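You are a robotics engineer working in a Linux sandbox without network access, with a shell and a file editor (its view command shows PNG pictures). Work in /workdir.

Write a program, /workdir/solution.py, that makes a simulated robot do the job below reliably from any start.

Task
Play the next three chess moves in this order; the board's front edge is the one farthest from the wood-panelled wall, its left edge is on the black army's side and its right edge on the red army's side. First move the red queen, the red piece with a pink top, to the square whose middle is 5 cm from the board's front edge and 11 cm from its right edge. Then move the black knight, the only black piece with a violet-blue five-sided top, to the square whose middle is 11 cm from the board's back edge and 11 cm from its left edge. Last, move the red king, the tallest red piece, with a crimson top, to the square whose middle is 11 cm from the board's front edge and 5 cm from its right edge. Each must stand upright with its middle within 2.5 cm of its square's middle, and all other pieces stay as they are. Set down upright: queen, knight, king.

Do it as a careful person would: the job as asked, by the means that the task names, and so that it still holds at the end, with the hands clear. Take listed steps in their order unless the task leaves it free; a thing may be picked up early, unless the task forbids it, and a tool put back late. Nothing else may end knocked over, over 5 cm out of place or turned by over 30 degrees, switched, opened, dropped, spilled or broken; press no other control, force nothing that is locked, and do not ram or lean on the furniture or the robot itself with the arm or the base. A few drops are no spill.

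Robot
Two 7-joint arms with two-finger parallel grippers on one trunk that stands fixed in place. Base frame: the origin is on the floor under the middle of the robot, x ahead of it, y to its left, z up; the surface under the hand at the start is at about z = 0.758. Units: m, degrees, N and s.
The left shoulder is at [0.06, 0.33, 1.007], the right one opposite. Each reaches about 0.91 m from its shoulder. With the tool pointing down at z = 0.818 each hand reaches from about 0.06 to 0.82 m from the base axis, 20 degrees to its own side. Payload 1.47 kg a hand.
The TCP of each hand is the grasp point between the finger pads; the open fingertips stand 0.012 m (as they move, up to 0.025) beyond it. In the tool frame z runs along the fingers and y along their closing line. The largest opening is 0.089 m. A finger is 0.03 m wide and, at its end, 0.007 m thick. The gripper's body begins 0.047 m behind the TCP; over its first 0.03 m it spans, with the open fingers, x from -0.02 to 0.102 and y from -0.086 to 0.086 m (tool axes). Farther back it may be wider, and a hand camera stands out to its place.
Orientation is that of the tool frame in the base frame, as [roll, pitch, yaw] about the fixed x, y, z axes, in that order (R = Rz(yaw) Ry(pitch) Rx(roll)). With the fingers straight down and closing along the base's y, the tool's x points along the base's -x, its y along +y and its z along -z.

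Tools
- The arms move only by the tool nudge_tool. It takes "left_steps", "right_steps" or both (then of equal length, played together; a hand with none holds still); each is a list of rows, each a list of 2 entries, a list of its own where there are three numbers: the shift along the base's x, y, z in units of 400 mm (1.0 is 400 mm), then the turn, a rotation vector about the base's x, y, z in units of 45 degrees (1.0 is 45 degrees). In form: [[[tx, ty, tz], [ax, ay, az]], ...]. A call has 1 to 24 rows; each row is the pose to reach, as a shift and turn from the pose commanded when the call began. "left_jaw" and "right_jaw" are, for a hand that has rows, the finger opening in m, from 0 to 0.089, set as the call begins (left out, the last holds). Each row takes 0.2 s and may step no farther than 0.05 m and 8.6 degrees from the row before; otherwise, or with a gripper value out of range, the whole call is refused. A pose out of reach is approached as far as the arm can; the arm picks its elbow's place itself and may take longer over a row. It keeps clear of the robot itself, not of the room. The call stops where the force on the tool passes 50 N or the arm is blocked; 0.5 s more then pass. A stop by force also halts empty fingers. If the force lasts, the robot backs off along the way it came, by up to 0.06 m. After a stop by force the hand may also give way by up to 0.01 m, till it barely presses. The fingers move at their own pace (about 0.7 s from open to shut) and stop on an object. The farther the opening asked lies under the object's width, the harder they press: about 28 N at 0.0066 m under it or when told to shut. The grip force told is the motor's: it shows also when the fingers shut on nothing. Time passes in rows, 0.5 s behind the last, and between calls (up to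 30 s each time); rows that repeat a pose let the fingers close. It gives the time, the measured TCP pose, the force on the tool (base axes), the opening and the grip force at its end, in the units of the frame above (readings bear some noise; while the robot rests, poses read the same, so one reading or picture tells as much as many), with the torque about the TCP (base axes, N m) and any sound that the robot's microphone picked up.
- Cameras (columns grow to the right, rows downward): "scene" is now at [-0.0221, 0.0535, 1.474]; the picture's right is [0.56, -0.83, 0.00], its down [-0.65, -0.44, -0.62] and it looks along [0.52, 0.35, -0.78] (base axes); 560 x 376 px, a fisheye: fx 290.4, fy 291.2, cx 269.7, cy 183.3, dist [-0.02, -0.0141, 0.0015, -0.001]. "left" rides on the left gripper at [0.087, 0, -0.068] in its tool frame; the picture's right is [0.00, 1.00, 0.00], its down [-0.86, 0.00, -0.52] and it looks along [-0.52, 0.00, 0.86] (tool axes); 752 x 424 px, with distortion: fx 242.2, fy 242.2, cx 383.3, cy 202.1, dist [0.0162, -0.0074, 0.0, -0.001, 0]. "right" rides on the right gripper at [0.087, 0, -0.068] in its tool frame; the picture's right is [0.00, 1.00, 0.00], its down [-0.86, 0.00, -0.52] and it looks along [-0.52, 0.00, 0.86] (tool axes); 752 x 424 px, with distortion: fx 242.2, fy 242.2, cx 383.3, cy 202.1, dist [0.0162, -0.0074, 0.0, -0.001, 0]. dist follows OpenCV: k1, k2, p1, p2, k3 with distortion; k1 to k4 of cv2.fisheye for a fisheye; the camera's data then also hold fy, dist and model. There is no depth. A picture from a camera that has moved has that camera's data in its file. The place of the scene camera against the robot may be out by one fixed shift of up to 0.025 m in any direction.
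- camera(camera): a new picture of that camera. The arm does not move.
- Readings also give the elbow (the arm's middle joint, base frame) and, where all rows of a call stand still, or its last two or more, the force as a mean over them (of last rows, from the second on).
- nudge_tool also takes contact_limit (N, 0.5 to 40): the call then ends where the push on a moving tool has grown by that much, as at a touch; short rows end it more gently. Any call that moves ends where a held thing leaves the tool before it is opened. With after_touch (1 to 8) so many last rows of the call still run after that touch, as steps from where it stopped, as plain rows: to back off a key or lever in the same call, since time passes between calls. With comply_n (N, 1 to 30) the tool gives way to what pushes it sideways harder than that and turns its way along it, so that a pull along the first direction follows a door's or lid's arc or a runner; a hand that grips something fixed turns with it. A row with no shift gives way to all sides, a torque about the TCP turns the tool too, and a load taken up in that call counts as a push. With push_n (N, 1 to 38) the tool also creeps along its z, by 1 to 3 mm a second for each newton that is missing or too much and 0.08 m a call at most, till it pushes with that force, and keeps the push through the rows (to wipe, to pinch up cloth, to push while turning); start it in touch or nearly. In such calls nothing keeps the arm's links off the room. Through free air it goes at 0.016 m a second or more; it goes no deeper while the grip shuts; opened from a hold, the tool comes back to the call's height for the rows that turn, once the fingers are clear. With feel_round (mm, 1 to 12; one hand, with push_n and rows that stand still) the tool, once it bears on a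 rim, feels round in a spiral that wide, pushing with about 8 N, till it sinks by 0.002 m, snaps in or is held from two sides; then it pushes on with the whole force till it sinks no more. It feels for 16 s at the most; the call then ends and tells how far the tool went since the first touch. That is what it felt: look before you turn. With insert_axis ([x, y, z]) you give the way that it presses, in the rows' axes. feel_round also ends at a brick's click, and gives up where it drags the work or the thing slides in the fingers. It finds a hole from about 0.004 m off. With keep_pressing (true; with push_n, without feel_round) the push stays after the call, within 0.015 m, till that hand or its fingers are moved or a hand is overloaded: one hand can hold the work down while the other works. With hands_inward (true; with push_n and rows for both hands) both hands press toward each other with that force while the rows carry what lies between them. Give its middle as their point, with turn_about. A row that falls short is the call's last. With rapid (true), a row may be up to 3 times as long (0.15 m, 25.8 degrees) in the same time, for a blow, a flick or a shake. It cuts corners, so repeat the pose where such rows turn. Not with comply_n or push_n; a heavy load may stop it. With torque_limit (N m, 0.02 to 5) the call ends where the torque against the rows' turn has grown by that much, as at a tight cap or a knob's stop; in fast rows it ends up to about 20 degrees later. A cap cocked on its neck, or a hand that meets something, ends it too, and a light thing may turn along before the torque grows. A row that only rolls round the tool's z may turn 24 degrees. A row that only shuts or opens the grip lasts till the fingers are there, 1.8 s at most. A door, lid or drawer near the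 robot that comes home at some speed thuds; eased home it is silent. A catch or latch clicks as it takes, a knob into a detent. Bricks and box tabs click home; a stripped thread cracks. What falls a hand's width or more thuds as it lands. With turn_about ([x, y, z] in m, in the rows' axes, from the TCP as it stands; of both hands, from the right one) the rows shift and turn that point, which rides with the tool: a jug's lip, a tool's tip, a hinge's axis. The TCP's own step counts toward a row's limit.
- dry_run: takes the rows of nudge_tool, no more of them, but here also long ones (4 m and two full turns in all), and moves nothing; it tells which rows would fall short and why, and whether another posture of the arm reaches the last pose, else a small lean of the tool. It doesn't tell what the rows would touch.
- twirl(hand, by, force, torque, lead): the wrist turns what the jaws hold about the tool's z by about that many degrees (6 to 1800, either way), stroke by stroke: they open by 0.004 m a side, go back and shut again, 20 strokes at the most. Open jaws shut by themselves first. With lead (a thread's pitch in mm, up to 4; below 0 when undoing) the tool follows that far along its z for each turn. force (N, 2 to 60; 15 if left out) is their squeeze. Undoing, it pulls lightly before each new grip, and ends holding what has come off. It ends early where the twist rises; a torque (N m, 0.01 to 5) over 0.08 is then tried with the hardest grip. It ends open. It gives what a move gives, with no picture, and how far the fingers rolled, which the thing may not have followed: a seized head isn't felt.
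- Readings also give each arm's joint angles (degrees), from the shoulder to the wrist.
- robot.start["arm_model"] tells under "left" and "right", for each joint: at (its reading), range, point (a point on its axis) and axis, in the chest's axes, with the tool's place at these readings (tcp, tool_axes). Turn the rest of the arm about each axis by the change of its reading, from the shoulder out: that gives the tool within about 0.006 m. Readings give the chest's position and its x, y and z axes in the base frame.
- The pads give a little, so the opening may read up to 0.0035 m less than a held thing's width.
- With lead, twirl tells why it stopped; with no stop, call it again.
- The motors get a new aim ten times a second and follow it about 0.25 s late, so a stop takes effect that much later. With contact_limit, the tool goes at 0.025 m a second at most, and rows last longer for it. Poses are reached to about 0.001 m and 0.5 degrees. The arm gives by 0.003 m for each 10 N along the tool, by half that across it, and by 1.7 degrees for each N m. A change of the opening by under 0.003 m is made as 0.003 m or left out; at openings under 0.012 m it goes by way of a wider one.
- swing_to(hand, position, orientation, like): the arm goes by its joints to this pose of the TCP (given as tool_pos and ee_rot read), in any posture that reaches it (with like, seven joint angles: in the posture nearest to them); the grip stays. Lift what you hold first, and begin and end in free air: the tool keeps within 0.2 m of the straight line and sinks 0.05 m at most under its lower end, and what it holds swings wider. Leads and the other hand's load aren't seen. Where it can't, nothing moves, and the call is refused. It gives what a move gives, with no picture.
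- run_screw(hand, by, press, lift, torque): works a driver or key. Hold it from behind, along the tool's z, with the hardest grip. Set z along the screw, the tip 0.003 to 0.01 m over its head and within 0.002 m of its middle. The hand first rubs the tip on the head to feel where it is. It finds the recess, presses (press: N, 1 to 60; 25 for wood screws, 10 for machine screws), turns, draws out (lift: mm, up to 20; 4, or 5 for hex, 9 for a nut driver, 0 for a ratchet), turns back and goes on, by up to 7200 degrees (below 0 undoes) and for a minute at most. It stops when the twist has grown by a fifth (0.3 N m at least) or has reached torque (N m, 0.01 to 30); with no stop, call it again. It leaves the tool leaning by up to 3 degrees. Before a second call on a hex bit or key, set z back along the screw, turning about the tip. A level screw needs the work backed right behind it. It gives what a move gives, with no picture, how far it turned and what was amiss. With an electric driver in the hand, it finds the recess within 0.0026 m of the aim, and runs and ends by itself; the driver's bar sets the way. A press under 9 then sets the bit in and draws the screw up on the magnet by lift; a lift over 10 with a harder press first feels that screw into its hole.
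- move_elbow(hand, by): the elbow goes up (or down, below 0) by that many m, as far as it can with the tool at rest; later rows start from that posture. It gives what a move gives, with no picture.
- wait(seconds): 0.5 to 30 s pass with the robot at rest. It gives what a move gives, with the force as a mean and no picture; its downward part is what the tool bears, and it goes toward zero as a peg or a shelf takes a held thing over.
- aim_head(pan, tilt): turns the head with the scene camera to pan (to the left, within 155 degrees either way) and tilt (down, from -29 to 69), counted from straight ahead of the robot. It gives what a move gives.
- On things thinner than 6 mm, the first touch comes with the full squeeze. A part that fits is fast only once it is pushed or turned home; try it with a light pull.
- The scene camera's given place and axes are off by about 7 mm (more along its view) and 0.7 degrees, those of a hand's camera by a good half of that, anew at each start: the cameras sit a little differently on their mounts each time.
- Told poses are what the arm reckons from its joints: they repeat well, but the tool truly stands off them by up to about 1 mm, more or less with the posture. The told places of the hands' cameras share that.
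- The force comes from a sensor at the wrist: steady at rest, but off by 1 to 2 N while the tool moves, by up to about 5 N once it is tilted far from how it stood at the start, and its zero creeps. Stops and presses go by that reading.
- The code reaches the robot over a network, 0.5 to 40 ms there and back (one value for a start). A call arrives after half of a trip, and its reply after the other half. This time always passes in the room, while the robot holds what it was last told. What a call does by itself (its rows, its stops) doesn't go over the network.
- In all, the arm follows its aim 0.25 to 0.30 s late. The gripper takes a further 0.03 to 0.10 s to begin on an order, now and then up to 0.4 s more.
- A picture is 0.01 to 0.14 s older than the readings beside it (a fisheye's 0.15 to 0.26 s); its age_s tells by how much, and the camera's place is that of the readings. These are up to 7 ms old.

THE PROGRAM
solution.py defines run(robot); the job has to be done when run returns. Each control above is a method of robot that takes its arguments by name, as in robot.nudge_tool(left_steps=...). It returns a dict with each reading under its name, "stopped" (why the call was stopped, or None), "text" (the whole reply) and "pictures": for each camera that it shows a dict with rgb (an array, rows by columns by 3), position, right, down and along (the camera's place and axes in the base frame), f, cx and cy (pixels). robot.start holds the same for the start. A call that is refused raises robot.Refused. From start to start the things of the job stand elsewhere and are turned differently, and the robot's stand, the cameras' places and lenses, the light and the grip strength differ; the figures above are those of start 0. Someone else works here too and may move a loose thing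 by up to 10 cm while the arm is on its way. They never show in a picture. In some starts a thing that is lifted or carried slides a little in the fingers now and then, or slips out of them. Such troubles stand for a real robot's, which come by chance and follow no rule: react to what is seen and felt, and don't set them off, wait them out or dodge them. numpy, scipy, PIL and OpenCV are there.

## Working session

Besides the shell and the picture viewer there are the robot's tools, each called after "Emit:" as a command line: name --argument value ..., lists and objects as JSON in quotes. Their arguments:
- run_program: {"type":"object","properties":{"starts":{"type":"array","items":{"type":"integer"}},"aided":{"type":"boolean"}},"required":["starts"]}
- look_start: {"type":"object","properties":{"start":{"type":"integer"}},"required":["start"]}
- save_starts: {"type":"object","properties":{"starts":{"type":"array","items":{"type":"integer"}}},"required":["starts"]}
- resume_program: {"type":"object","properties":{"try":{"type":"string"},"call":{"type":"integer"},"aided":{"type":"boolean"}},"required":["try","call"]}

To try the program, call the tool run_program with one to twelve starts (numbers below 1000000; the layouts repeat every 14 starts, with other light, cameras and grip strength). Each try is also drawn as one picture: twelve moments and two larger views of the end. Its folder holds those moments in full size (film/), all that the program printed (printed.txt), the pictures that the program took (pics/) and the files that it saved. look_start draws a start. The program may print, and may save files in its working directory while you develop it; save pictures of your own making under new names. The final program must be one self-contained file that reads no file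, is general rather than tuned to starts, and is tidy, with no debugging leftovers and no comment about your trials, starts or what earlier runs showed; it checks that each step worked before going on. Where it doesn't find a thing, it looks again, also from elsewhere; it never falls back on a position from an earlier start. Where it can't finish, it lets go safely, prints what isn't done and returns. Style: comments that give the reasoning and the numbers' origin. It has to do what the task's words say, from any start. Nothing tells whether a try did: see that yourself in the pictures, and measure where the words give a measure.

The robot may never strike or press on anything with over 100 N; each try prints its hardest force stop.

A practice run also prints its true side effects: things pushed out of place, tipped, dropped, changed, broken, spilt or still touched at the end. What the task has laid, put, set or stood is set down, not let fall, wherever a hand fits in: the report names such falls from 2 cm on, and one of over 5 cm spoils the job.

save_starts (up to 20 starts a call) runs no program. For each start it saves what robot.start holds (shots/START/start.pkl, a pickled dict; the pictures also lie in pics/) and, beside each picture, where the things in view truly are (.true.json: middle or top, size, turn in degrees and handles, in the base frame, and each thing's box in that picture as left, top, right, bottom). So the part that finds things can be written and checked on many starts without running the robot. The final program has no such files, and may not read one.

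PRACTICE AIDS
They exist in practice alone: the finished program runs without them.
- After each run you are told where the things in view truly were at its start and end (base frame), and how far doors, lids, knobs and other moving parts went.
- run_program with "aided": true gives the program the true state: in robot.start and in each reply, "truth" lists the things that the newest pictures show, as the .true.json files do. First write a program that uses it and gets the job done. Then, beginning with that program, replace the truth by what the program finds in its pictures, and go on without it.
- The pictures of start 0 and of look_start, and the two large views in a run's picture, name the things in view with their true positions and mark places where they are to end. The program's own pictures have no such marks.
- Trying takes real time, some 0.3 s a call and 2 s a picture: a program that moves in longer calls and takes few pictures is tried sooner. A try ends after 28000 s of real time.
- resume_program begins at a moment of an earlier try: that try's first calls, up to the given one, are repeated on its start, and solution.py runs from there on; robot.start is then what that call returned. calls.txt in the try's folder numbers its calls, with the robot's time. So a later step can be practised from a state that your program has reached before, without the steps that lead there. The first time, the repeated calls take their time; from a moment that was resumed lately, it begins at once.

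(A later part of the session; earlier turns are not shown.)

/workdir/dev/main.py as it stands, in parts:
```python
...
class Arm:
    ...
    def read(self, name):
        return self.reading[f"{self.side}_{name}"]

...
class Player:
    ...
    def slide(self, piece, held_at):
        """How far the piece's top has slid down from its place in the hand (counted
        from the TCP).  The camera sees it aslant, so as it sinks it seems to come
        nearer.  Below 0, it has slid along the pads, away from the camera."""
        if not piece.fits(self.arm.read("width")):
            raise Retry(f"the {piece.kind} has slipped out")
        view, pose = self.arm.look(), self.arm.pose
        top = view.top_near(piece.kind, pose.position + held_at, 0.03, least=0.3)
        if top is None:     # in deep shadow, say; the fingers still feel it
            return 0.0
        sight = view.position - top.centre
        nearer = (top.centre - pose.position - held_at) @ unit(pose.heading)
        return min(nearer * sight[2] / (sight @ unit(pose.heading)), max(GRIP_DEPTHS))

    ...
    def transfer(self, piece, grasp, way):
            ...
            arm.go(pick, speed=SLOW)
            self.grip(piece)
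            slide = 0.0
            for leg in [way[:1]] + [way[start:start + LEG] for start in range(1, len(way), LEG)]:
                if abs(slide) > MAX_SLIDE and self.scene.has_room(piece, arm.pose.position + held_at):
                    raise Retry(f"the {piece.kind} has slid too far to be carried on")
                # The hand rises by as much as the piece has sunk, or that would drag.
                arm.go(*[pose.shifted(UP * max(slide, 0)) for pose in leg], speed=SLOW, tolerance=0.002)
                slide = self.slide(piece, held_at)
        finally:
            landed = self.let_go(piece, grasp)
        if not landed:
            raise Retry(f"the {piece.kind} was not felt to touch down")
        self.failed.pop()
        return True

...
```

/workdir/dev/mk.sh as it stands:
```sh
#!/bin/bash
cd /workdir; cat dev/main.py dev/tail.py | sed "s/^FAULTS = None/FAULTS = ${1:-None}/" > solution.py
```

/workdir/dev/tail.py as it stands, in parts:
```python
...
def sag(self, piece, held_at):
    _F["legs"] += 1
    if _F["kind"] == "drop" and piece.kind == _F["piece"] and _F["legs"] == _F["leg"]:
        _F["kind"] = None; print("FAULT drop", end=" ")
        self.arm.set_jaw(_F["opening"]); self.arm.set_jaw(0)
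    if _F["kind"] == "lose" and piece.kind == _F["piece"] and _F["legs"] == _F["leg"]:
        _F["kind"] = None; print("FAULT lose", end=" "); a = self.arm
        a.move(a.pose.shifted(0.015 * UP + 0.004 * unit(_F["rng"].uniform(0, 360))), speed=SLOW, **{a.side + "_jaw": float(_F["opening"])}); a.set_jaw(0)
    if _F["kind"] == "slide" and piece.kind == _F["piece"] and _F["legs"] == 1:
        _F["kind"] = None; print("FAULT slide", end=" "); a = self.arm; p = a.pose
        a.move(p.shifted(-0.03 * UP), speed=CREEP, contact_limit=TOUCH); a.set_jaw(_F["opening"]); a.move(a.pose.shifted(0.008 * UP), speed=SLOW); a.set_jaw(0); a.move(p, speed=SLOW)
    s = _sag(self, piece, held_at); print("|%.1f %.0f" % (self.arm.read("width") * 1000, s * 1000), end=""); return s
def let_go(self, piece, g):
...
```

```bash
cd /workdir && python - <<'EOF'
s=open('dev/main.py').read()
def rep(a,b):
    global s
    assert s.count(a)==1,(s.count(a),a)
    s=s.replace(a,b)
rep('''        if top is None:     # in deep shadow, say; the fingers still feel it
            return 0.0
''','''        if top is None:     # in deep shadow, say; the fingers still feel it
            return None
''')
rep("slide = self.slide(piece, held_at)\n","slide = self.slide(piece, held_at) or slide\n")
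open('dev/main.py','w').write(s)
s=open('dev/tail.py').read()
rep('s * 1000), end=""); return s','(s or -0.099) * 1000), end=""); return s')
open('dev/tail.py','w').write(s)
EOF
dev/mk.sh; python -c "import solution"; sed -n '1,92p' dev/main.py; sed -n '/^class Player/,$p' dev/main.py
```

```text
"""Play three chess moves with a two-armed robot.

The head camera finds the board roughly.  A hand camera then looks at it from
several sides, which gives the error of that camera's mount, the board's pose
and every piece.  Each move is planned against that model, checked in a picture
before the fingers close and before they open, and judged by a fresh survey.

Lengths are in metres and angles in degrees, all in the robot's base frame.
"""
from collections import namedtuple
from dataclasses import dataclass, field

import cv2
import numpy as np
from scipy.optimize import least_squares, minimize
from scipy.sparse import coo_matrix
from scipy.sparse.csgraph import dijkstra
from scipy.spatial import cKDTree
from scipy.spatial.transform import Rotation

# ------------------------------------------------------------------ the job

Move = namedtuple("Move", "army kind edges")
MOVES = (
    Move("red", "queen", (("front", 0.05), ("right", 0.11))),
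    Move("black", "knight", (("back", 0.11), ("left", 0.11))),
    Move("red", "king", (("front", 0.11), ("right", 0.05))),
)
ALLOWED_MISS = 0.025    # from the task
CLOSE_ENOUGH = 0.008    # a third of that: the piece then stands on its own square
ROUNDS = 20             # of survey and move: five are needed, the rest is for mishaps

# ------------------------------------------------------- the set, as measured

# The pieces are prisms with coloured tops.  radius: to a corner; sides: 0 if
# round; area: of the top as the cameras show it (blur adds about 5 %).  The
# hue and saturation bands reach about halfway to the next colour in the scene.
Kind = namedtuple("Kind", "height radius sides area hue saturation")
KINDS = {
    "pawn": Kind(0.0295, 0.0090, 0, 274e-6, (128, 172), (0.50, 1.0)),
    "rook": Kind(0.0350, 0.0134, 4, 366e-6, (176, 222), (0.60, 1.0)),
    "knight": Kind(0.0405, 0.0110, 5, 284e-6, (228, 265), (0.42, 1.0)),
    "bishop": Kind(0.0400, 0.0110, 4, 330e-6, (50, 70), (0.62, 1.0)),
    "queen": Kind(0.0460, 0.0105, 6, 302e-6, (290, 340), (0.10, 0.62)),
    "king": Kind(0.0510, 0.0103, 8, 307e-6, (325, 352), (0.62, 1.0)),
}
TALLEST = max(kind.height for kind in KINDS.values())
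UNDECIDED = 0.45                        # the redness halfway between the armies
SQUARE = 0.028
HINGE_GAP = 0.004                       # between the folding board's halves
BOARD_HALF = np.array([0.1235, 0.125])  # middle to back edge, middle to left edge
BOARD_THICKNESS = 0.020
TABLE_GUESS = 0.758                     # from the task; only aims the first views

# ---------------------------------------------------------------- the robot

UP = np.array([0.0, 0.0, 1.0])
FULL_OPENING = 0.089
FINGERTIP = 0.025       # beyond the TCP, at the small openings used here
FINGER_HALF_WIDTH = 0.015
# (distance from the tip, thickness there): 7 mm at the end by the data sheet,
# 12.5 mm from 18 mm up and 17 mm at the knuckle by the hand camera, with 1 mm added.
FINGER_PROFILE = ((0.0, 0.008), (0.006, 0.009), (0.012, 0.011), (0.018, 0.0135),
                  (0.025, 0.014), (0.032, 0.015), (0.040, 0.018), (0.055, 0.035))
CAMERA_IN_TOOL = np.array([0.087, 0.0, -0.068])
# The fingers hide the lower part of a hand's picture, so views are aimed with
# this ray, 12 degrees above the picture's middle (tool axes).
AIMING_RAY = np.array([-np.sin(np.radians(19)), 0.0, np.cos(np.radians(19))])
ROW_TIME, ROW_TURN, MAX_ROWS = 0.2, 7.4, 24     # a call's limits; 8.6 degrees less a margin
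# From the arm model; upper arm and forearm make 0.649, of which the last 2 % are sluggish.
WRIST_BEHIND, WRIST_ASIDE, WRIST_REACH = 0.2468, 0.076, 0.635
PLAIN_POSTURE = [0.0, 20.0, 0.0, 90.0, 0.0, 70.0, 0.0]     # arm in one upright plane, fingers down
# (turn from the arm's outward heading, lean, distance) of a survey's views: wide
# apart for the calibration, and near enough for 20 pixels across a top.
SURVEY = ((0, 25, 0.38), (60, 20, 0.25), (0, 35, 0.22), (-60, 20, 0.25), (0, 5, 0.21))

JAW_PLAY = 0.004        # per side on the way down: three times the calibration error
MIN_CLEARANCE = 0.0015  # the calibration error
GOOD_CLEARANCE = 0.005  # three times that
FINGERS_SWEEP = 0.045   # from a held piece's axis to that of a neighbour which no finger can touch
HOVER = 0.02            # fingertips over the tallest piece
CREEP, SLOW, FAST = 0.006, 0.025, 0.22  # m/s: to a touch, among the pieces, above them
LEG = 7                 # cells of a way between two looks at the held piece, about 35 mm
TOUCH = 3.0             # N: over the 2 N by which the sensor errs in motion
SAME_PLACE = 0.006      # sightings this near are of one piece: less than any radius
GRIP_DEPTHS = np.arange(0.010, 0.0221, 0.003)       # to about mid-height, so the piece hangs steady
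GRIP_OFFSETS = np.arange(-0.010, 0.0101, 0.002)     # the piece's axis stays 5 mm inside the pads
MAX_SLACK = 0.0016      # the fingers take that up in 13 ms, in which a piece falls by under 1 mm
MAX_SLIDE = 0.007       # a third of the grip's depth; 5 mm along the pads look the same
# Of a carried piece's foot over the board.  The first leaves room for a slide in
# the fingers; the last three pass over pawns, knights and kings with 7 mm to spare.
LIFTS = (0.015, 0.019, 0.025, 0.037, 0.048, 0.058)
class Player:
    def __init__(self, robot):
        self.robot = robot
        self.arms = [Arm(robot, side) for side in ("left", "right")]
        self.arm = None         # the one that is over the board
        self.middle = None      # of the board, at the height of the pawns' tops
        self.level = TABLE_GUESS + BOARD_THICKNESS
        self.scene = None
        self.aims = {}          # by move that was played: how far from its square's middle it was meant to land
        self.failed = []        # grasps that came to nothing
        self.bystanders = []    # the pieces that have to stay, as first seen

    @property
    def hover_height(self):
        return self.level + TALLEST + HOVER + FINGERTIP

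    def use(self, arm):
        """Get the fingers out from among the pieces, and make way for this arm (None: for no arm)."""
        if self.arm and self.arm.pose.position[2] < self.hover_height - 0.005:
            self.arm.go(self.arm.pose.at_height(self.hover_height), speed=2 * SLOW)
        if self.arm not in (None, arm):
            self.arm.go(self.arm.parking, tolerance=0.02)
        self.arm = arm

    # Looking

    def find_board(self):
        """Roughly: with the head camera, turning it, else with the hand cameras."""
        for pan, tilt in ((0, 45), (35, 45), (-35, 45), (0, 62), (70, 45), (-70, 45)):
            self.robot.aim_head(pan=pan, tilt=tilt)
            self.robot.wait(seconds=0.5)    # its pictures are up to 0.26 s old
            self.middle = find_pawn_cluster(View(self.robot.camera(camera="scene")["pictures"]["scene"]))
            if self.middle is not None:
                return
        for arm in self.arms:
            self.use(arm)
            for turn in (0, 40, -40):
                arm.go(arm.parking._replace(heading=turn, lean=35))
                self.middle = find_pawn_cluster(arm.look())
                if self.middle is not None:
                    return
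        raise GiveUp("the board is not in view")

    def survey(self, arm, aside):
        """Renew the scene from several views, all turned by aside.  Returns whether they show the board."""
        self.use(arm)
        arm.set_jaw(FULL_OPENING)
        views = []
        for turn, lean, distance in SURVEY:
            pose = arm.aimed_at(self.middle, turn + aside, lean, distance)
            if pose:
                arm.go(pose.at_height(max(pose.position[2], self.hover_height)), tolerance=0.03)
                views.append(arm.look())
        arm.raise_elbow()
        fit = len(views) > 2 and calibrate(views)
        scene = fit and read_scene(views, fit[1], self.scene)
        if not scene:
            middle = find_pawn_cluster(views[0]) if views else None     # the first view is the widest
            self.middle = self.middle if middle is None else middle
            return False
        arm.glare = np.mean([view.glare() for view in views])
        arm.mount_error, self.level = fit
        self.bystanders = self.bystanders or [piece for piece in scene.pieces
                                              if piece not in scene.movers.values() and len(piece.seen_in) > 2]
        self.scene, self.middle = scene, scene.board.middle + UP * KINDS["pawn"].height
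        return True

    def next_move(self):
        """The first move that a fresh survey does not show as done, or None.  If its
        piece is not found, the other hand looks, and then both look from other sides."""
        missing = "the board"
        arms = sorted(self.arms, key=lambda arm: (arm is not self.arm, level_distance(arm.shoulder, self.middle)))
        for arm, aside in zip(2 * arms, (0, 0, 30, -30)):      # half the angle between the views
            if self.survey(arm, aside):
                move = next((move for move in MOVES if not self.is_done(move)), None)
                if move is None or move in self.scene.movers:
                    return move
                missing = f"the {move.army} {move.kind}"
        raise GiveUp(f"{missing} is not to be seen standing")

    def confirm(self, piece, way):
        """Check in a close picture that the piece still stands where it stood and
        that no other has come near its way.  Returns the small level shift by which
        this picture, taken from where the hand works, places it."""
        view = self.arm.look()
        top = view.top_near(piece.kind, piece.top, SAME_PLACE)
        if top is None:
            raise Retry(f"the {piece.kind} is not where it was")
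        shift = top.centre - piece.top
        for other in standing_pieces(view, self.level, self.scene.board):
            other.foot -= shift
            near = min(level_distance(other.foot, pose.position) for pose in way) < FINGERS_SWEEP
            if near and not any(other.stands_at(known) for known in self.scene.pieces):
                raise Retry(f"a {other.kind} has been moved")
        return shift

    def slide(self, piece, held_at):
        """How far the piece's top has slid down from its place in the hand (counted
        from the TCP).  The camera sees it aslant, so as it sinks it seems to come
        nearer.  Below 0, it has slid along the pads, away from the camera."""
        if not piece.fits(self.arm.read("width")):
            raise Retry(f"the {piece.kind} has slipped out")
        view, pose = self.arm.look(), self.arm.pose
        top = view.top_near(piece.kind, pose.position + held_at, 0.03, least=0.3)
        if top is None:     # in deep shadow, say; the fingers still feel it
            return None
        sight = view.position - top.centre
        nearer = (top.centre - pose.position - held_at) @ unit(pose.heading)
        return min(nearer * sight[2] / (sight @ unit(pose.heading)), max(GRIP_DEPTHS))

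    # Moving a piece

    def plan(self, piece, spots):
        """The grasp and the way for the first of these spots that the piece can be
        brought to, or None.  About four are tried, spread over the list."""
        def cost(grasp):
            repeats = sum(grasp.arm is failed.arm and abs(grasp.pick.heading - failed.pick.heading) < 20
                          and level_distance(grasp.pick.position, failed.pick.position) < 0.015
                          for failed in self.failed)
            # Changing hands is some trouble; a camera that burns out pale tops (a fifth of its picture) is more.
            return grasp.cost + 0.5 * (grasp.arm is not self.arm) + 30 * grasp.arm.glare + 2 * repeats

        for spot in spots[::max(len(spots) // 4, 1)]:
            grasps = [grasp for arm in self.arms for grasp in plan_grasps(arm, self.scene, piece, spot)]
            for grasp in sorted(grasps, key=cost)[:6]:
                way = plan_carry(self.scene, piece, grasp)
                if way:
                    return grasp, way
        return None

    def transfer(self, piece, grasp, way):
        """Take the piece, lead it along the way and set it down.  Returns False if
        that has to wait for a survey, which calibrates this hand's camera."""
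        arm = grasp.arm
        self.use(arm)
        if arm.mount_error is None:
            return False
        self.failed.append(grasp)       # till it has worked
        arm.set_jaw(grasp.opening)
        arm.go(grasp.pick.at_height(self.hover_height), tolerance=0.001)
        shift = self.confirm(piece, way)
        pick = grasp.pick.shifted(shift)
        arm.go(pick.at_height(self.hover_height), pick, speed=SLOW, contact_limit=TOUCH, tolerance=0.0015)
        held_at = piece.top + self.confirm(piece, way) - pick.position
        # The shift holds for the piece and its neighbours, not for the goal.
        way = [pose.shifted(shift * share) for pose, share in zip(way, np.linspace(1, 0, len(way)))]
        try:
            for begin, end in plan_strokes(self.scene, piece, grasp):
                arm.go(begin.shifted(shift), speed=SLOW)
                self.grip(piece)
                arm.go(end.shifted(shift), speed=SLOW)
                arm.set_jaw(grasp.opening)
            arm.go(pick, speed=SLOW)
            self.grip(piece)
            slide = 0.0
            for leg in [way[:1]] + [way[start:start + LEG] for start in range(1, len(way), LEG)]:
                if abs(slide) > MAX_SLIDE and self.scene.has_room(piece, arm.pose.position + held_at):
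                    raise Retry(f"the {piece.kind} has slid too far to be carried on")
                # The hand rises by as much as the piece has sunk, or that would drag.
                arm.go(*[pose.shifted(UP * max(slide, 0)) for pose in leg], speed=SLOW, tolerance=0.002)
                slide = self.slide(piece, held_at) or slide
        finally:
            landed = self.let_go(piece, grasp)
        if not landed:
            raise Retry(f"the {piece.kind} was not felt to touch down")
        self.failed.pop()
        return True

    def grip(self, piece):
        if not piece.fits(self.arm.set_jaw(0)):
            raise Retry(f"the fingers did not close on the {piece.kind}")

    def let_go(self, piece, grasp):
        """Lower the piece, if it is still held, and open the fingers.  Returns whether it was felt to touch down."""
        arm = grasp.arm
        surface = self.scene.board.surface(arm.pose.position + piece.foot - grasp.pick.position)
        # It should land as far under the TCP as it stood; 6 mm more allow for a slide upward.
        lowest = arm.pose.at_height(surface + grasp.pick.position[2] - piece.foot[2] - 0.006)
        landed = piece.fits(arm.read("width")) and arm.move(lowest, speed=CREEP, contact_limit=TOUCH)
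        landed = landed and piece.fits(arm.read("width"))       # a loss of the piece stops the arm too
        arm.set_jaw(grasp.opening)
        return landed

    def play(self, move):
        """Make this move or, if there is no room for it, try to make some."""
        scene, piece = self.scene, self.scene.movers[move]
        goal = scene.board.square(move.edges)
        # If the square's middle is taken, the piece goes as near to it as there is room.
        plan = self.plan(piece, scene.free_spots(piece, goal, ALLOWED_MISS - GOOD_CLEARANCE))
        if plan is None:
            self.make_room(move, (piece.foot, goal))
        elif self.transfer(piece, *plan):
            grasp, _ = plan
            self.aims[move] = level_distance(piece.foot + grasp.place.position - grasp.pick.position, goal)

    def make_room(self, move, ends):
        """Put a piece aside that stands at an end of this move.  Only one that is still to move may be touched."""
        scene = self.scene
        for later in MOVES[MOVES.index(move) + 1:]:
            piece = scene.movers.get(later)
            if piece and min(level_distance(piece.foot, end) for end in ends) < FINGERS_SWEEP:
                keep_free = [*ends, *(scene.board.square(other.edges) for other in MOVES)]
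                spots = [spot for spot in scene.free_spots(piece, piece.foot, 4 * SQUARE)
                         if min(level_distance(spot, point) for point in keep_free) > FINGERS_SWEEP]
                plan = self.plan(piece, spots)
                if plan:
                    self.transfer(piece, *plan)
                    return
        raise Retry(f"there is no room to move the {move.army} {move.kind}")

    def is_done(self, move):
        """Was its piece set down, and does the last survey show it upright on its square?"""
        piece = self.scene and self.scene.movers.get(move)
        if not piece or move not in self.aims:
            return False
        miss = level_distance(piece.foot, self.scene.board.square(move.edges))
        return miss < min(self.aims[move] + CLOSE_ENOUGH, ALLOWED_MISS - MIN_CLEARANCE)

    def play_all(self):
        for arm in self.arms:
            arm.unwind()
        self.find_board()
        for _ in range(ROUNDS):
            try:
                move = self.next_move()
                if move is None:
                    return
                self.play(move)
            except (Retry, self.robot.Refused) as reason:
                print(f"Looking again: {reason}.")
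        raise GiveUp("too many attempts")

    def report(self):
        """Print what the last survey does not show as done."""
        for move in MOVES:
            print(f"The {move.army} {move.kind}'s move is {'done' if self.is_done(move) else 'NOT done'}.")
        for piece in self.bystanders:
            if not any(piece.stands_at(other) for other in self.scene.pieces):
                print(f"The {piece.kind} that stood at {piece.foot.round(3)} is no longer seen there.")


def run(robot):
    player = Player(robot)
    # However the play ends, the fingers are open by then; the hand still has to clear the board.
    for step in (player.play_all, lambda: player.use(None)):
        try:
            step()
        except (GiveUp, Retry, robot.Refused) as reason:
            print(f"Giving up: {reason}.")
    player.report()
```

```bash
cd /workdir && wc -l dev/main.py && sed -n 1,330p dev/main.py
```

```text
1084 dev/main.py
"""Play three chess moves with a two-armed robot.

The head camera finds the board roughly.  A hand camera then looks at it from
several sides, which gives the error of that camera's mount, the board's pose
and every piece.  Each move is planned against that model, checked in a picture
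before the fingers close and before they open, and judged by a fresh survey.

Lengths are in metres and angles in degrees, all in the robot's base frame.
"""
from collections import namedtuple
from dataclasses import dataclass, field

import cv2
import numpy as np
from scipy.optimize import least_squares, minimize
from scipy.sparse import coo_matrix
from scipy.sparse.csgraph import dijkstra
from scipy.spatial import cKDTree
from scipy.spatial.transform import Rotation

# ------------------------------------------------------------------ the job

Move = namedtuple("Move", "army kind edges")
MOVES = (
    Move("red", "queen", (("front", 0.05), ("right", 0.11))),
    Move("black", "knight", (("back", 0.11), ("left", 0.11))),
    Move("red", "king", (("front", 0.11), ("right", 0.05))),
)
ALLOWED_MISS = 0.025    # from the task
CLOSE_ENOUGH = 0.008    # a third of that: the piece then stands on its own square
ROUNDS = 20             # of survey and move: five are needed, the rest is for mishaps

# ------------------------------------------------------- the set, as measured

# The pieces are prisms with coloured tops.  radius: to a corner; sides: 0 if
# round; area: of the top as the cameras show it (blur adds about 5 %).  The
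# hue and saturation bands reach about halfway to the next colour in the scene.
Kind = namedtuple("Kind", "height radius sides area hue saturation")
KINDS = {
    "pawn": Kind(0.0295, 0.0090, 0, 274e-6, (128, 172), (0.50, 1.0)),
    "rook": Kind(0.0350, 0.0134, 4, 366e-6, (176, 222), (0.60, 1.0)),
    "knight": Kind(0.0405, 0.0110, 5, 284e-6, (228, 265), (0.42, 1.0)),
    "bishop": Kind(0.0400, 0.0110, 4, 330e-6, (50, 70), (0.62, 1.0)),
    "queen": Kind(0.0460, 0.0105, 6, 302e-6, (290, 340), (0.10, 0.62)),
    "king": Kind(0.0510, 0.0103, 8, 307e-6, (325, 352), (0.62, 1.0)),
}
TALLEST = max(kind.height for kind in KINDS.values())
UNDECIDED = 0.45                        # the redness halfway between the armies
SQUARE = 0.028
HINGE_GAP = 0.004                       # between the folding board's halves
BOARD_HALF = np.array([0.1235, 0.125])  # middle to back edge, middle to left edge
BOARD_THICKNESS = 0.020
TABLE_GUESS = 0.758                     # from the task; only aims the first views

# ---------------------------------------------------------------- the robot

UP = np.array([0.0, 0.0, 1.0])
FULL_OPENING = 0.089
FINGERTIP = 0.025       # beyond the TCP, at the small openings used here
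FINGER_HALF_WIDTH = 0.015
# (distance from the tip, thickness there): 7 mm at the end by the data sheet,
# 12.5 mm from 18 mm up and 17 mm at the knuckle by the hand camera, with 1 mm added.
FINGER_PROFILE = ((0.0, 0.008), (0.006, 0.009), (0.012, 0.011), (0.018, 0.0135),
                  (0.025, 0.014), (0.032, 0.015), (0.040, 0.018), (0.055, 0.035))
CAMERA_IN_TOOL = np.array([0.087, 0.0, -0.068])
# The fingers hide the lower part of a hand's picture, so views are aimed with
# this ray, 12 degrees above the picture's middle (tool axes).
AIMING_RAY = np.array([-np.sin(np.radians(19)), 0.0, np.cos(np.radians(19))])
ROW_TIME, ROW_TURN, MAX_ROWS = 0.2, 7.4, 24     # a call's limits; 8.6 degrees less a margin
# From the arm model; upper arm and forearm make 0.649, of which the last 2 % are sluggish.
WRIST_BEHIND, WRIST_ASIDE, WRIST_REACH = 0.2468, 0.076, 0.635
PLAIN_POSTURE = [0.0, 20.0, 0.0, 90.0, 0.0, 70.0, 0.0]     # arm in one upright plane, fingers down
# (turn from the arm's outward heading, lean, distance) of a survey's views: wide
# apart for the calibration, and near enough for 20 pixels across a top.
SURVEY = ((0, 25, 0.38), (60, 20, 0.25), (0, 35, 0.22), (-60, 20, 0.25), (0, 5, 0.21))

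JAW_PLAY = 0.004        # per side on the way down: three times the calibration error
MIN_CLEARANCE = 0.0015  # the calibration error
GOOD_CLEARANCE = 0.005  # three times that
FINGERS_SWEEP = 0.045   # from a held piece's axis to that of a neighbour which no finger can touch
HOVER = 0.02            # fingertips over the tallest piece
CREEP, SLOW, FAST = 0.006, 0.025, 0.22  # m/s: to a touch, among the pieces, above them
LEG = 7                 # cells of a way between two looks at the held piece, about 35 mm
TOUCH = 3.0             # N: over the 2 N by which the sensor errs in motion
SAME_PLACE = 0.006      # sightings this near are of one piece: less than any radius
GRIP_DEPTHS = np.arange(0.010, 0.0221, 0.003)       # to about mid-height, so the piece hangs steady
GRIP_OFFSETS = np.arange(-0.010, 0.0101, 0.002)     # the piece's axis stays 5 mm inside the pads
MAX_SLACK = 0.0016      # the fingers take that up in 13 ms, in which a piece falls by under 1 mm
MAX_SLIDE = 0.007       # a third of the grip's depth; 5 mm along the pads look the same
# Of a carried piece's foot over the board.  The first leaves room for a slide in
# the fingers; the last three pass over pawns, knights and kings with 7 mm to spare.
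LIFTS = (0.015, 0.019, 0.025, 0.037, 0.048, 0.058)


class Retry(Exception):
    """A step did not go as planned: look again and plan anew."""


class GiveUp(Exception):
    """The job cannot be finished."""


def unit(angle):
    """The level unit vector with this heading."""
    return np.array([np.cos(np.radians(angle)), np.sin(np.radians(angle)), 0.0])


def heading_of(vector):
    return np.degrees(np.arctan2(vector[1], vector[0]))


def wrap(angle, period=360.0):
    return (angle + period / 2) % period - period / 2


def level_distance(a, b):
    return np.hypot(a[..., 0] - b[..., 0], a[..., 1] - b[..., 1])


# ------------------------------------------------------------------- vision

Blob = namedtuple("Blob", "kind pixels")
Outline = namedtuple("Outline", "centre size roundness corner")


class View:
    """One picture with its camera's model."""

    def __init__(self, picture, mount_error=np.zeros(6)):
        self.picture = picture
        self.rgb = np.asarray(picture["rgb"])
        self.matrix = np.array([[picture["f"], 0, picture["cx"]],
                                [0, picture.get("fy", picture["f"]), picture["cy"]], [0, 0, 1.0]])
        self.distortion = np.array(picture.get("dist", np.zeros(4)), float)
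        smooth = cv2.GaussianBlur(self.rgb.astype(np.float32) / 255, (0, 0), 0.7)
        self.hsv = cv2.cvtColor(smooth, cv2.COLOR_RGB2HSV)
        self.blobs = self._find_blobs()
        self.correct(mount_error)

    def correct(self, mount_error):
        """Apply a shift and a rotation vector (radians), both in the camera's axes."""
        told = np.array([self.picture[axis] for axis in ("right", "down", "along")]).T
        self.position = self.picture["position"] + told @ mount_error[:3]
        self.axes = told @ Rotation.from_rotvec(mount_error[3:]).as_matrix()

    def coloured_like(self, kind):
        """A mask of the pixels in the colour of this kind's top.  A top in the
        gripper's shadow keeps a chroma of 0.14; the grain on black has 0.03."""
        hue, saturation, value = self.hsv.transpose(2, 0, 1)
        return ((hue > kind.hue[0]) & (hue < kind.hue[1]) & (saturation * value > 0.07)
                & (saturation > kind.saturation[0]) & (saturation <= kind.saturation[1])).astype(np.uint8)

    def _find_blobs(self):
        """Patches in a top's colour that lie wholly inside the picture."""
        last = np.array(self.rgb.shape[1::-1]) - 1
        blobs = []
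        for name, kind in KINDS.items():
            # The hue carries on into the dark, blurred rim: keep what is nearly as
            # bright as its neighbours, which a shadow's soft edge still is.
            value = self.hsv[:, :, 2] * self.coloured_like(kind)
            mask = (value > 0.66 * cv2.dilate(value, np.ones((5, 5)))).astype(np.uint8)
            mask = cv2.morphologyEx(mask, cv2.MORPH_OPEN, np.ones((3, 3), np.uint8))
            count, labels, boxes, _ = cv2.connectedComponentsWithStats(mask, connectivity=4)
            for label in range(1, count):
                left, top, width, height, _ = boxes[label]
                rows, columns = np.nonzero(labels[top:top + height, left:left + width] == label)
                pixels = np.c_[columns + left, rows + top]
                if len(pixels) >= 30 and pixels.min() > 0 and (pixels.max(0) < last).all():
                    blobs.append(Blob(name, pixels))
        return blobs

    def rays(self, pixels):
        """Directions through these pixels, scaled to a depth of 1."""
        fisheye = self.picture.get("model") == "fisheye"
        undistort = cv2.fisheye.undistortPoints if fisheye else cv2.undistortPoints
        flat = undistort(np.asarray(pixels, float).reshape(-1, 1, 2), self.matrix, self.distortion)
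        return np.c_[flat[:, 0], np.ones(len(flat))] @ self.axes.T

    def project(self, points):
        """Pixels of these points in a hand's picture; (-1, -1) if far out of view."""
        local = (np.reshape(points, (-1, 3)) - self.position) @ self.axes
        ahead = local[:, 2] > 0.5 * np.linalg.norm(local[:, :2], axis=1)
        x, y = (local[:, :2] / np.where(ahead, local[:, 2], 1.0)[:, None]).T
        k1, k2, p1, p2 = self.distortion[:4]
        r2 = x * x + y * y
        radial = 1 + k1 * r2 + k2 * r2 * r2
        bent = np.c_[x * radial + 2 * p1 * x * y + p2 * (r2 + 2 * x * x),
                     y * radial + 2 * p2 * x * y + p1 * (r2 + 2 * y * y), np.ones(len(x))]
        return np.where(ahead[:, None], bent @ self.matrix[:2].T, -1.0)

    def sample(self, image, points):
        """Values of an image of this view at these points; 0 outside it."""
        pixels = self.project(points).astype(np.float32).reshape(-1, np.shape(points)[-2], 2)
        values = cv2.remap(image, pixels, None, cv2.INTER_LINEAR)
        return values.reshape(np.shape(points)[:-1] + image.shape[2:])

    def outline(self, blob, point, normal=UP):
        """The blob as a shape on a plane: its centre, its area over that of its
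        kind's top, the ratio of its axes and the heading of one of its corners."""
        kind = KINDS[blob.kind]
        rays = self.rays(blob.pixels)
        facing = rays @ normal
        depth = (point - self.position) @ normal / facing
        points = self.position + rays * depth[:, None]
        areas = depth ** 2 / np.abs(facing) / self.matrix[0, 0] / self.matrix[1, 1]
        centre = np.average(points, axis=0, weights=areas)
        spread = np.linalg.eigvalsh(np.cov((points - centre).T, aweights=areas))
        # A regular polygon's n-th complex moment points to n times a corner's heading.
        moment = np.sum(areas * ((points - centre) @ [1, 1j, 0]) ** kind.sides)
        return Outline(centre, areas.sum() / kind.area if depth.min() > 0 else 0.0,
                       np.sqrt(max(spread[1], 0) / spread[2]),
                       np.degrees(np.angle(moment)) / max(kind.sides, 1))

    def standing_top(self, blob, level):
        """The blob's outline if it fits the whole top of a piece standing at this level."""
        outline = self.outline(blob, UP * (level + KINDS[blob.kind].height))
        return outline if 0.7 < outline.size < 1.3 and outline.roundness > 0.84 else None

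    def top_near(self, kind, point, within, least=0.5):
        """The outline of the top of this kind that shows near the point, or None.
        Between the fingers it may be partly hidden, or mirrored in their pads."""
        outlines = [self.outline(blob, point) for blob in self.blobs if blob.kind == kind]
        return max((o for o in outlines if least < o.size < 1.7 and level_distance(o.centre, point) < within),
                   key=lambda outline: outline.size, default=None)

    def glare(self):
        """The share of the picture that is burnt out to white."""
        return np.mean(self.rgb.min(axis=2) > 245)


def find_pawn_cluster(view):
    """The middle of the densest group of green tops, or None.  From afar the
    tops run together, so their pixels are counted, not their blobs."""
    pixels = np.argwhere(view.coloured_like(KINDS["pawn"]))[:, ::-1]
    if len(pixels) < 30:        # three tops, as the head camera sees them
        return None
    rays = view.rays(pixels[::1 + len(pixels) // 1000])
    rays = rays[rays[:, 2] < -0.1]
    height = TABLE_GUESS + BOARD_THICKNESS + KINDS["pawn"].height
    points = view.position + rays * ((height - view.position[2]) / rays[:, 2:])
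    points = points[np.hypot(points[:, 0], points[:, 1]) < 1.1]     # in reach
    together = level_distance(points[:, None], points) < 8 * SQUARE
    if not together.any() or together.sum(1).max() < 30:
        return None
    group = points[together[together.sum(1).argmax()]]
    return (np.percentile(group, 10, axis=0) + np.percentile(group, 90, axis=0)) / 2


def match_tops(views, level, tolerance):
    """Lists of (view's index, kind, top's centre), one per piece that several views agree on."""
    groups = []
    for index, view in enumerate(views):
        for blob in view.blobs:
            outline = view.standing_top(blob, level)
            if outline is None:
                continue
            entry = (index, blob.kind, outline.centre)
            for group in groups:
                if group[0][1] == blob.kind and level_distance(group[0][2], outline.centre) < tolerance:
                    group.append(entry)
                    break
            else:
                groups.append([entry])
    return [group for group in groups if len(group) > 1]


def calibrate(views):
    """The camera mount's error and the board's height with which all views put
    each top in the same place, or None.  The mount is told to be off by about
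    4 mm and 0.4 degrees, as much as the play between the fingers and a piece."""
    levels = TABLE_GUESS + BOARD_THICKNESS + np.arange(-0.08, 0.081, 0.008)
    level = max(levels, key=lambda z: sum(len(group) ** 2 for group in match_tops(views, z, 0.008)))
    unknowns = np.r_[np.zeros(6), level]
    for tolerance in (0.012, 0.006):
        groups = match_tops(views, unknowns[6], tolerance)
        if len(groups) < 10:
            return None
        owner = np.array([number for number, group in enumerate(groups) for _ in group])
        entries = [entry for group in groups for entry in group]
        seen_in = np.array([index for index, _, _ in entries])
        heights = np.array([KINDS[kind].height for _, kind, _ in entries])
        bearings = np.array([(centre - views[index].position) @ views[index].axes
                             for index, _, centre in entries])

        def disagreement(guess):
            for view in views:
                view.correct(guess[:6])
            eyes = np.array([view.position for view in views])[seen_in]
            rays = np.einsum("nij,nj->ni", np.array([view.axes for view in views])[seen_in], bearings)
            depths = (guess[6] + heights - eyes[:, 2]) / rays[:, 2]
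            tops = (eyes + rays * depths[:, None])[:, :2]
            means = np.array([np.bincount(owner, axis) for axis in tops.T]) / np.bincount(owner)
            # Sightings count as angles, or a shrunken scene would fit better.
            # Weights: 0.003 radians, under a pixel; the told error for the mount.
            angles = (tops - means.T[owner]) / depths[:, None]
            return np.r_[angles.ravel() / 0.003, guess[:3] / 0.005, guess[3:6] / 0.008]

        unknowns = least_squares(disagreement, unknowns, loss="soft_l1", x_scale=0.001).x
        if np.median(np.abs(disagreement(unknowns))) > 2:
            return None
    return unknowns[:6], unknowns[6]


@dataclass
class Board:
    middle: np.ndarray      # of its top face
    heading: float          # from the front edge to the back edge

    @property
    def level(self):
        return self.middle[2]

    def to_world(self, local):
        """local: (toward the back, toward the left) from the middle."""
        return self.middle + np.asarray(local) @ np.array([unit(self.heading), unit(self.heading + 90)])

    def inset(self, points):
        """How far these points lie inside the board's rim (below 0: outside)."""
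        local = (points - self.middle) @ np.array([unit(self.heading), unit(self.heading + 90)]).T
        return (BOARD_HALF - np.abs(local)).min(axis=-1)

    def surface(self, points):
        """The height of the board or the table under these points."""
        return self.level - BOARD_THICKNESS * (self.inset(points) < -0.003)

    def square(self, edges):
        """The middle of the square that lies nearest to these distances from the edges."""
        wanted = np.zeros(2)
        for edge, distance in edges:
            axis, sign = {"back": (0, 1), "front": (0, -1), "left": (1, 1), "right": (1, -1)}[edge]
```

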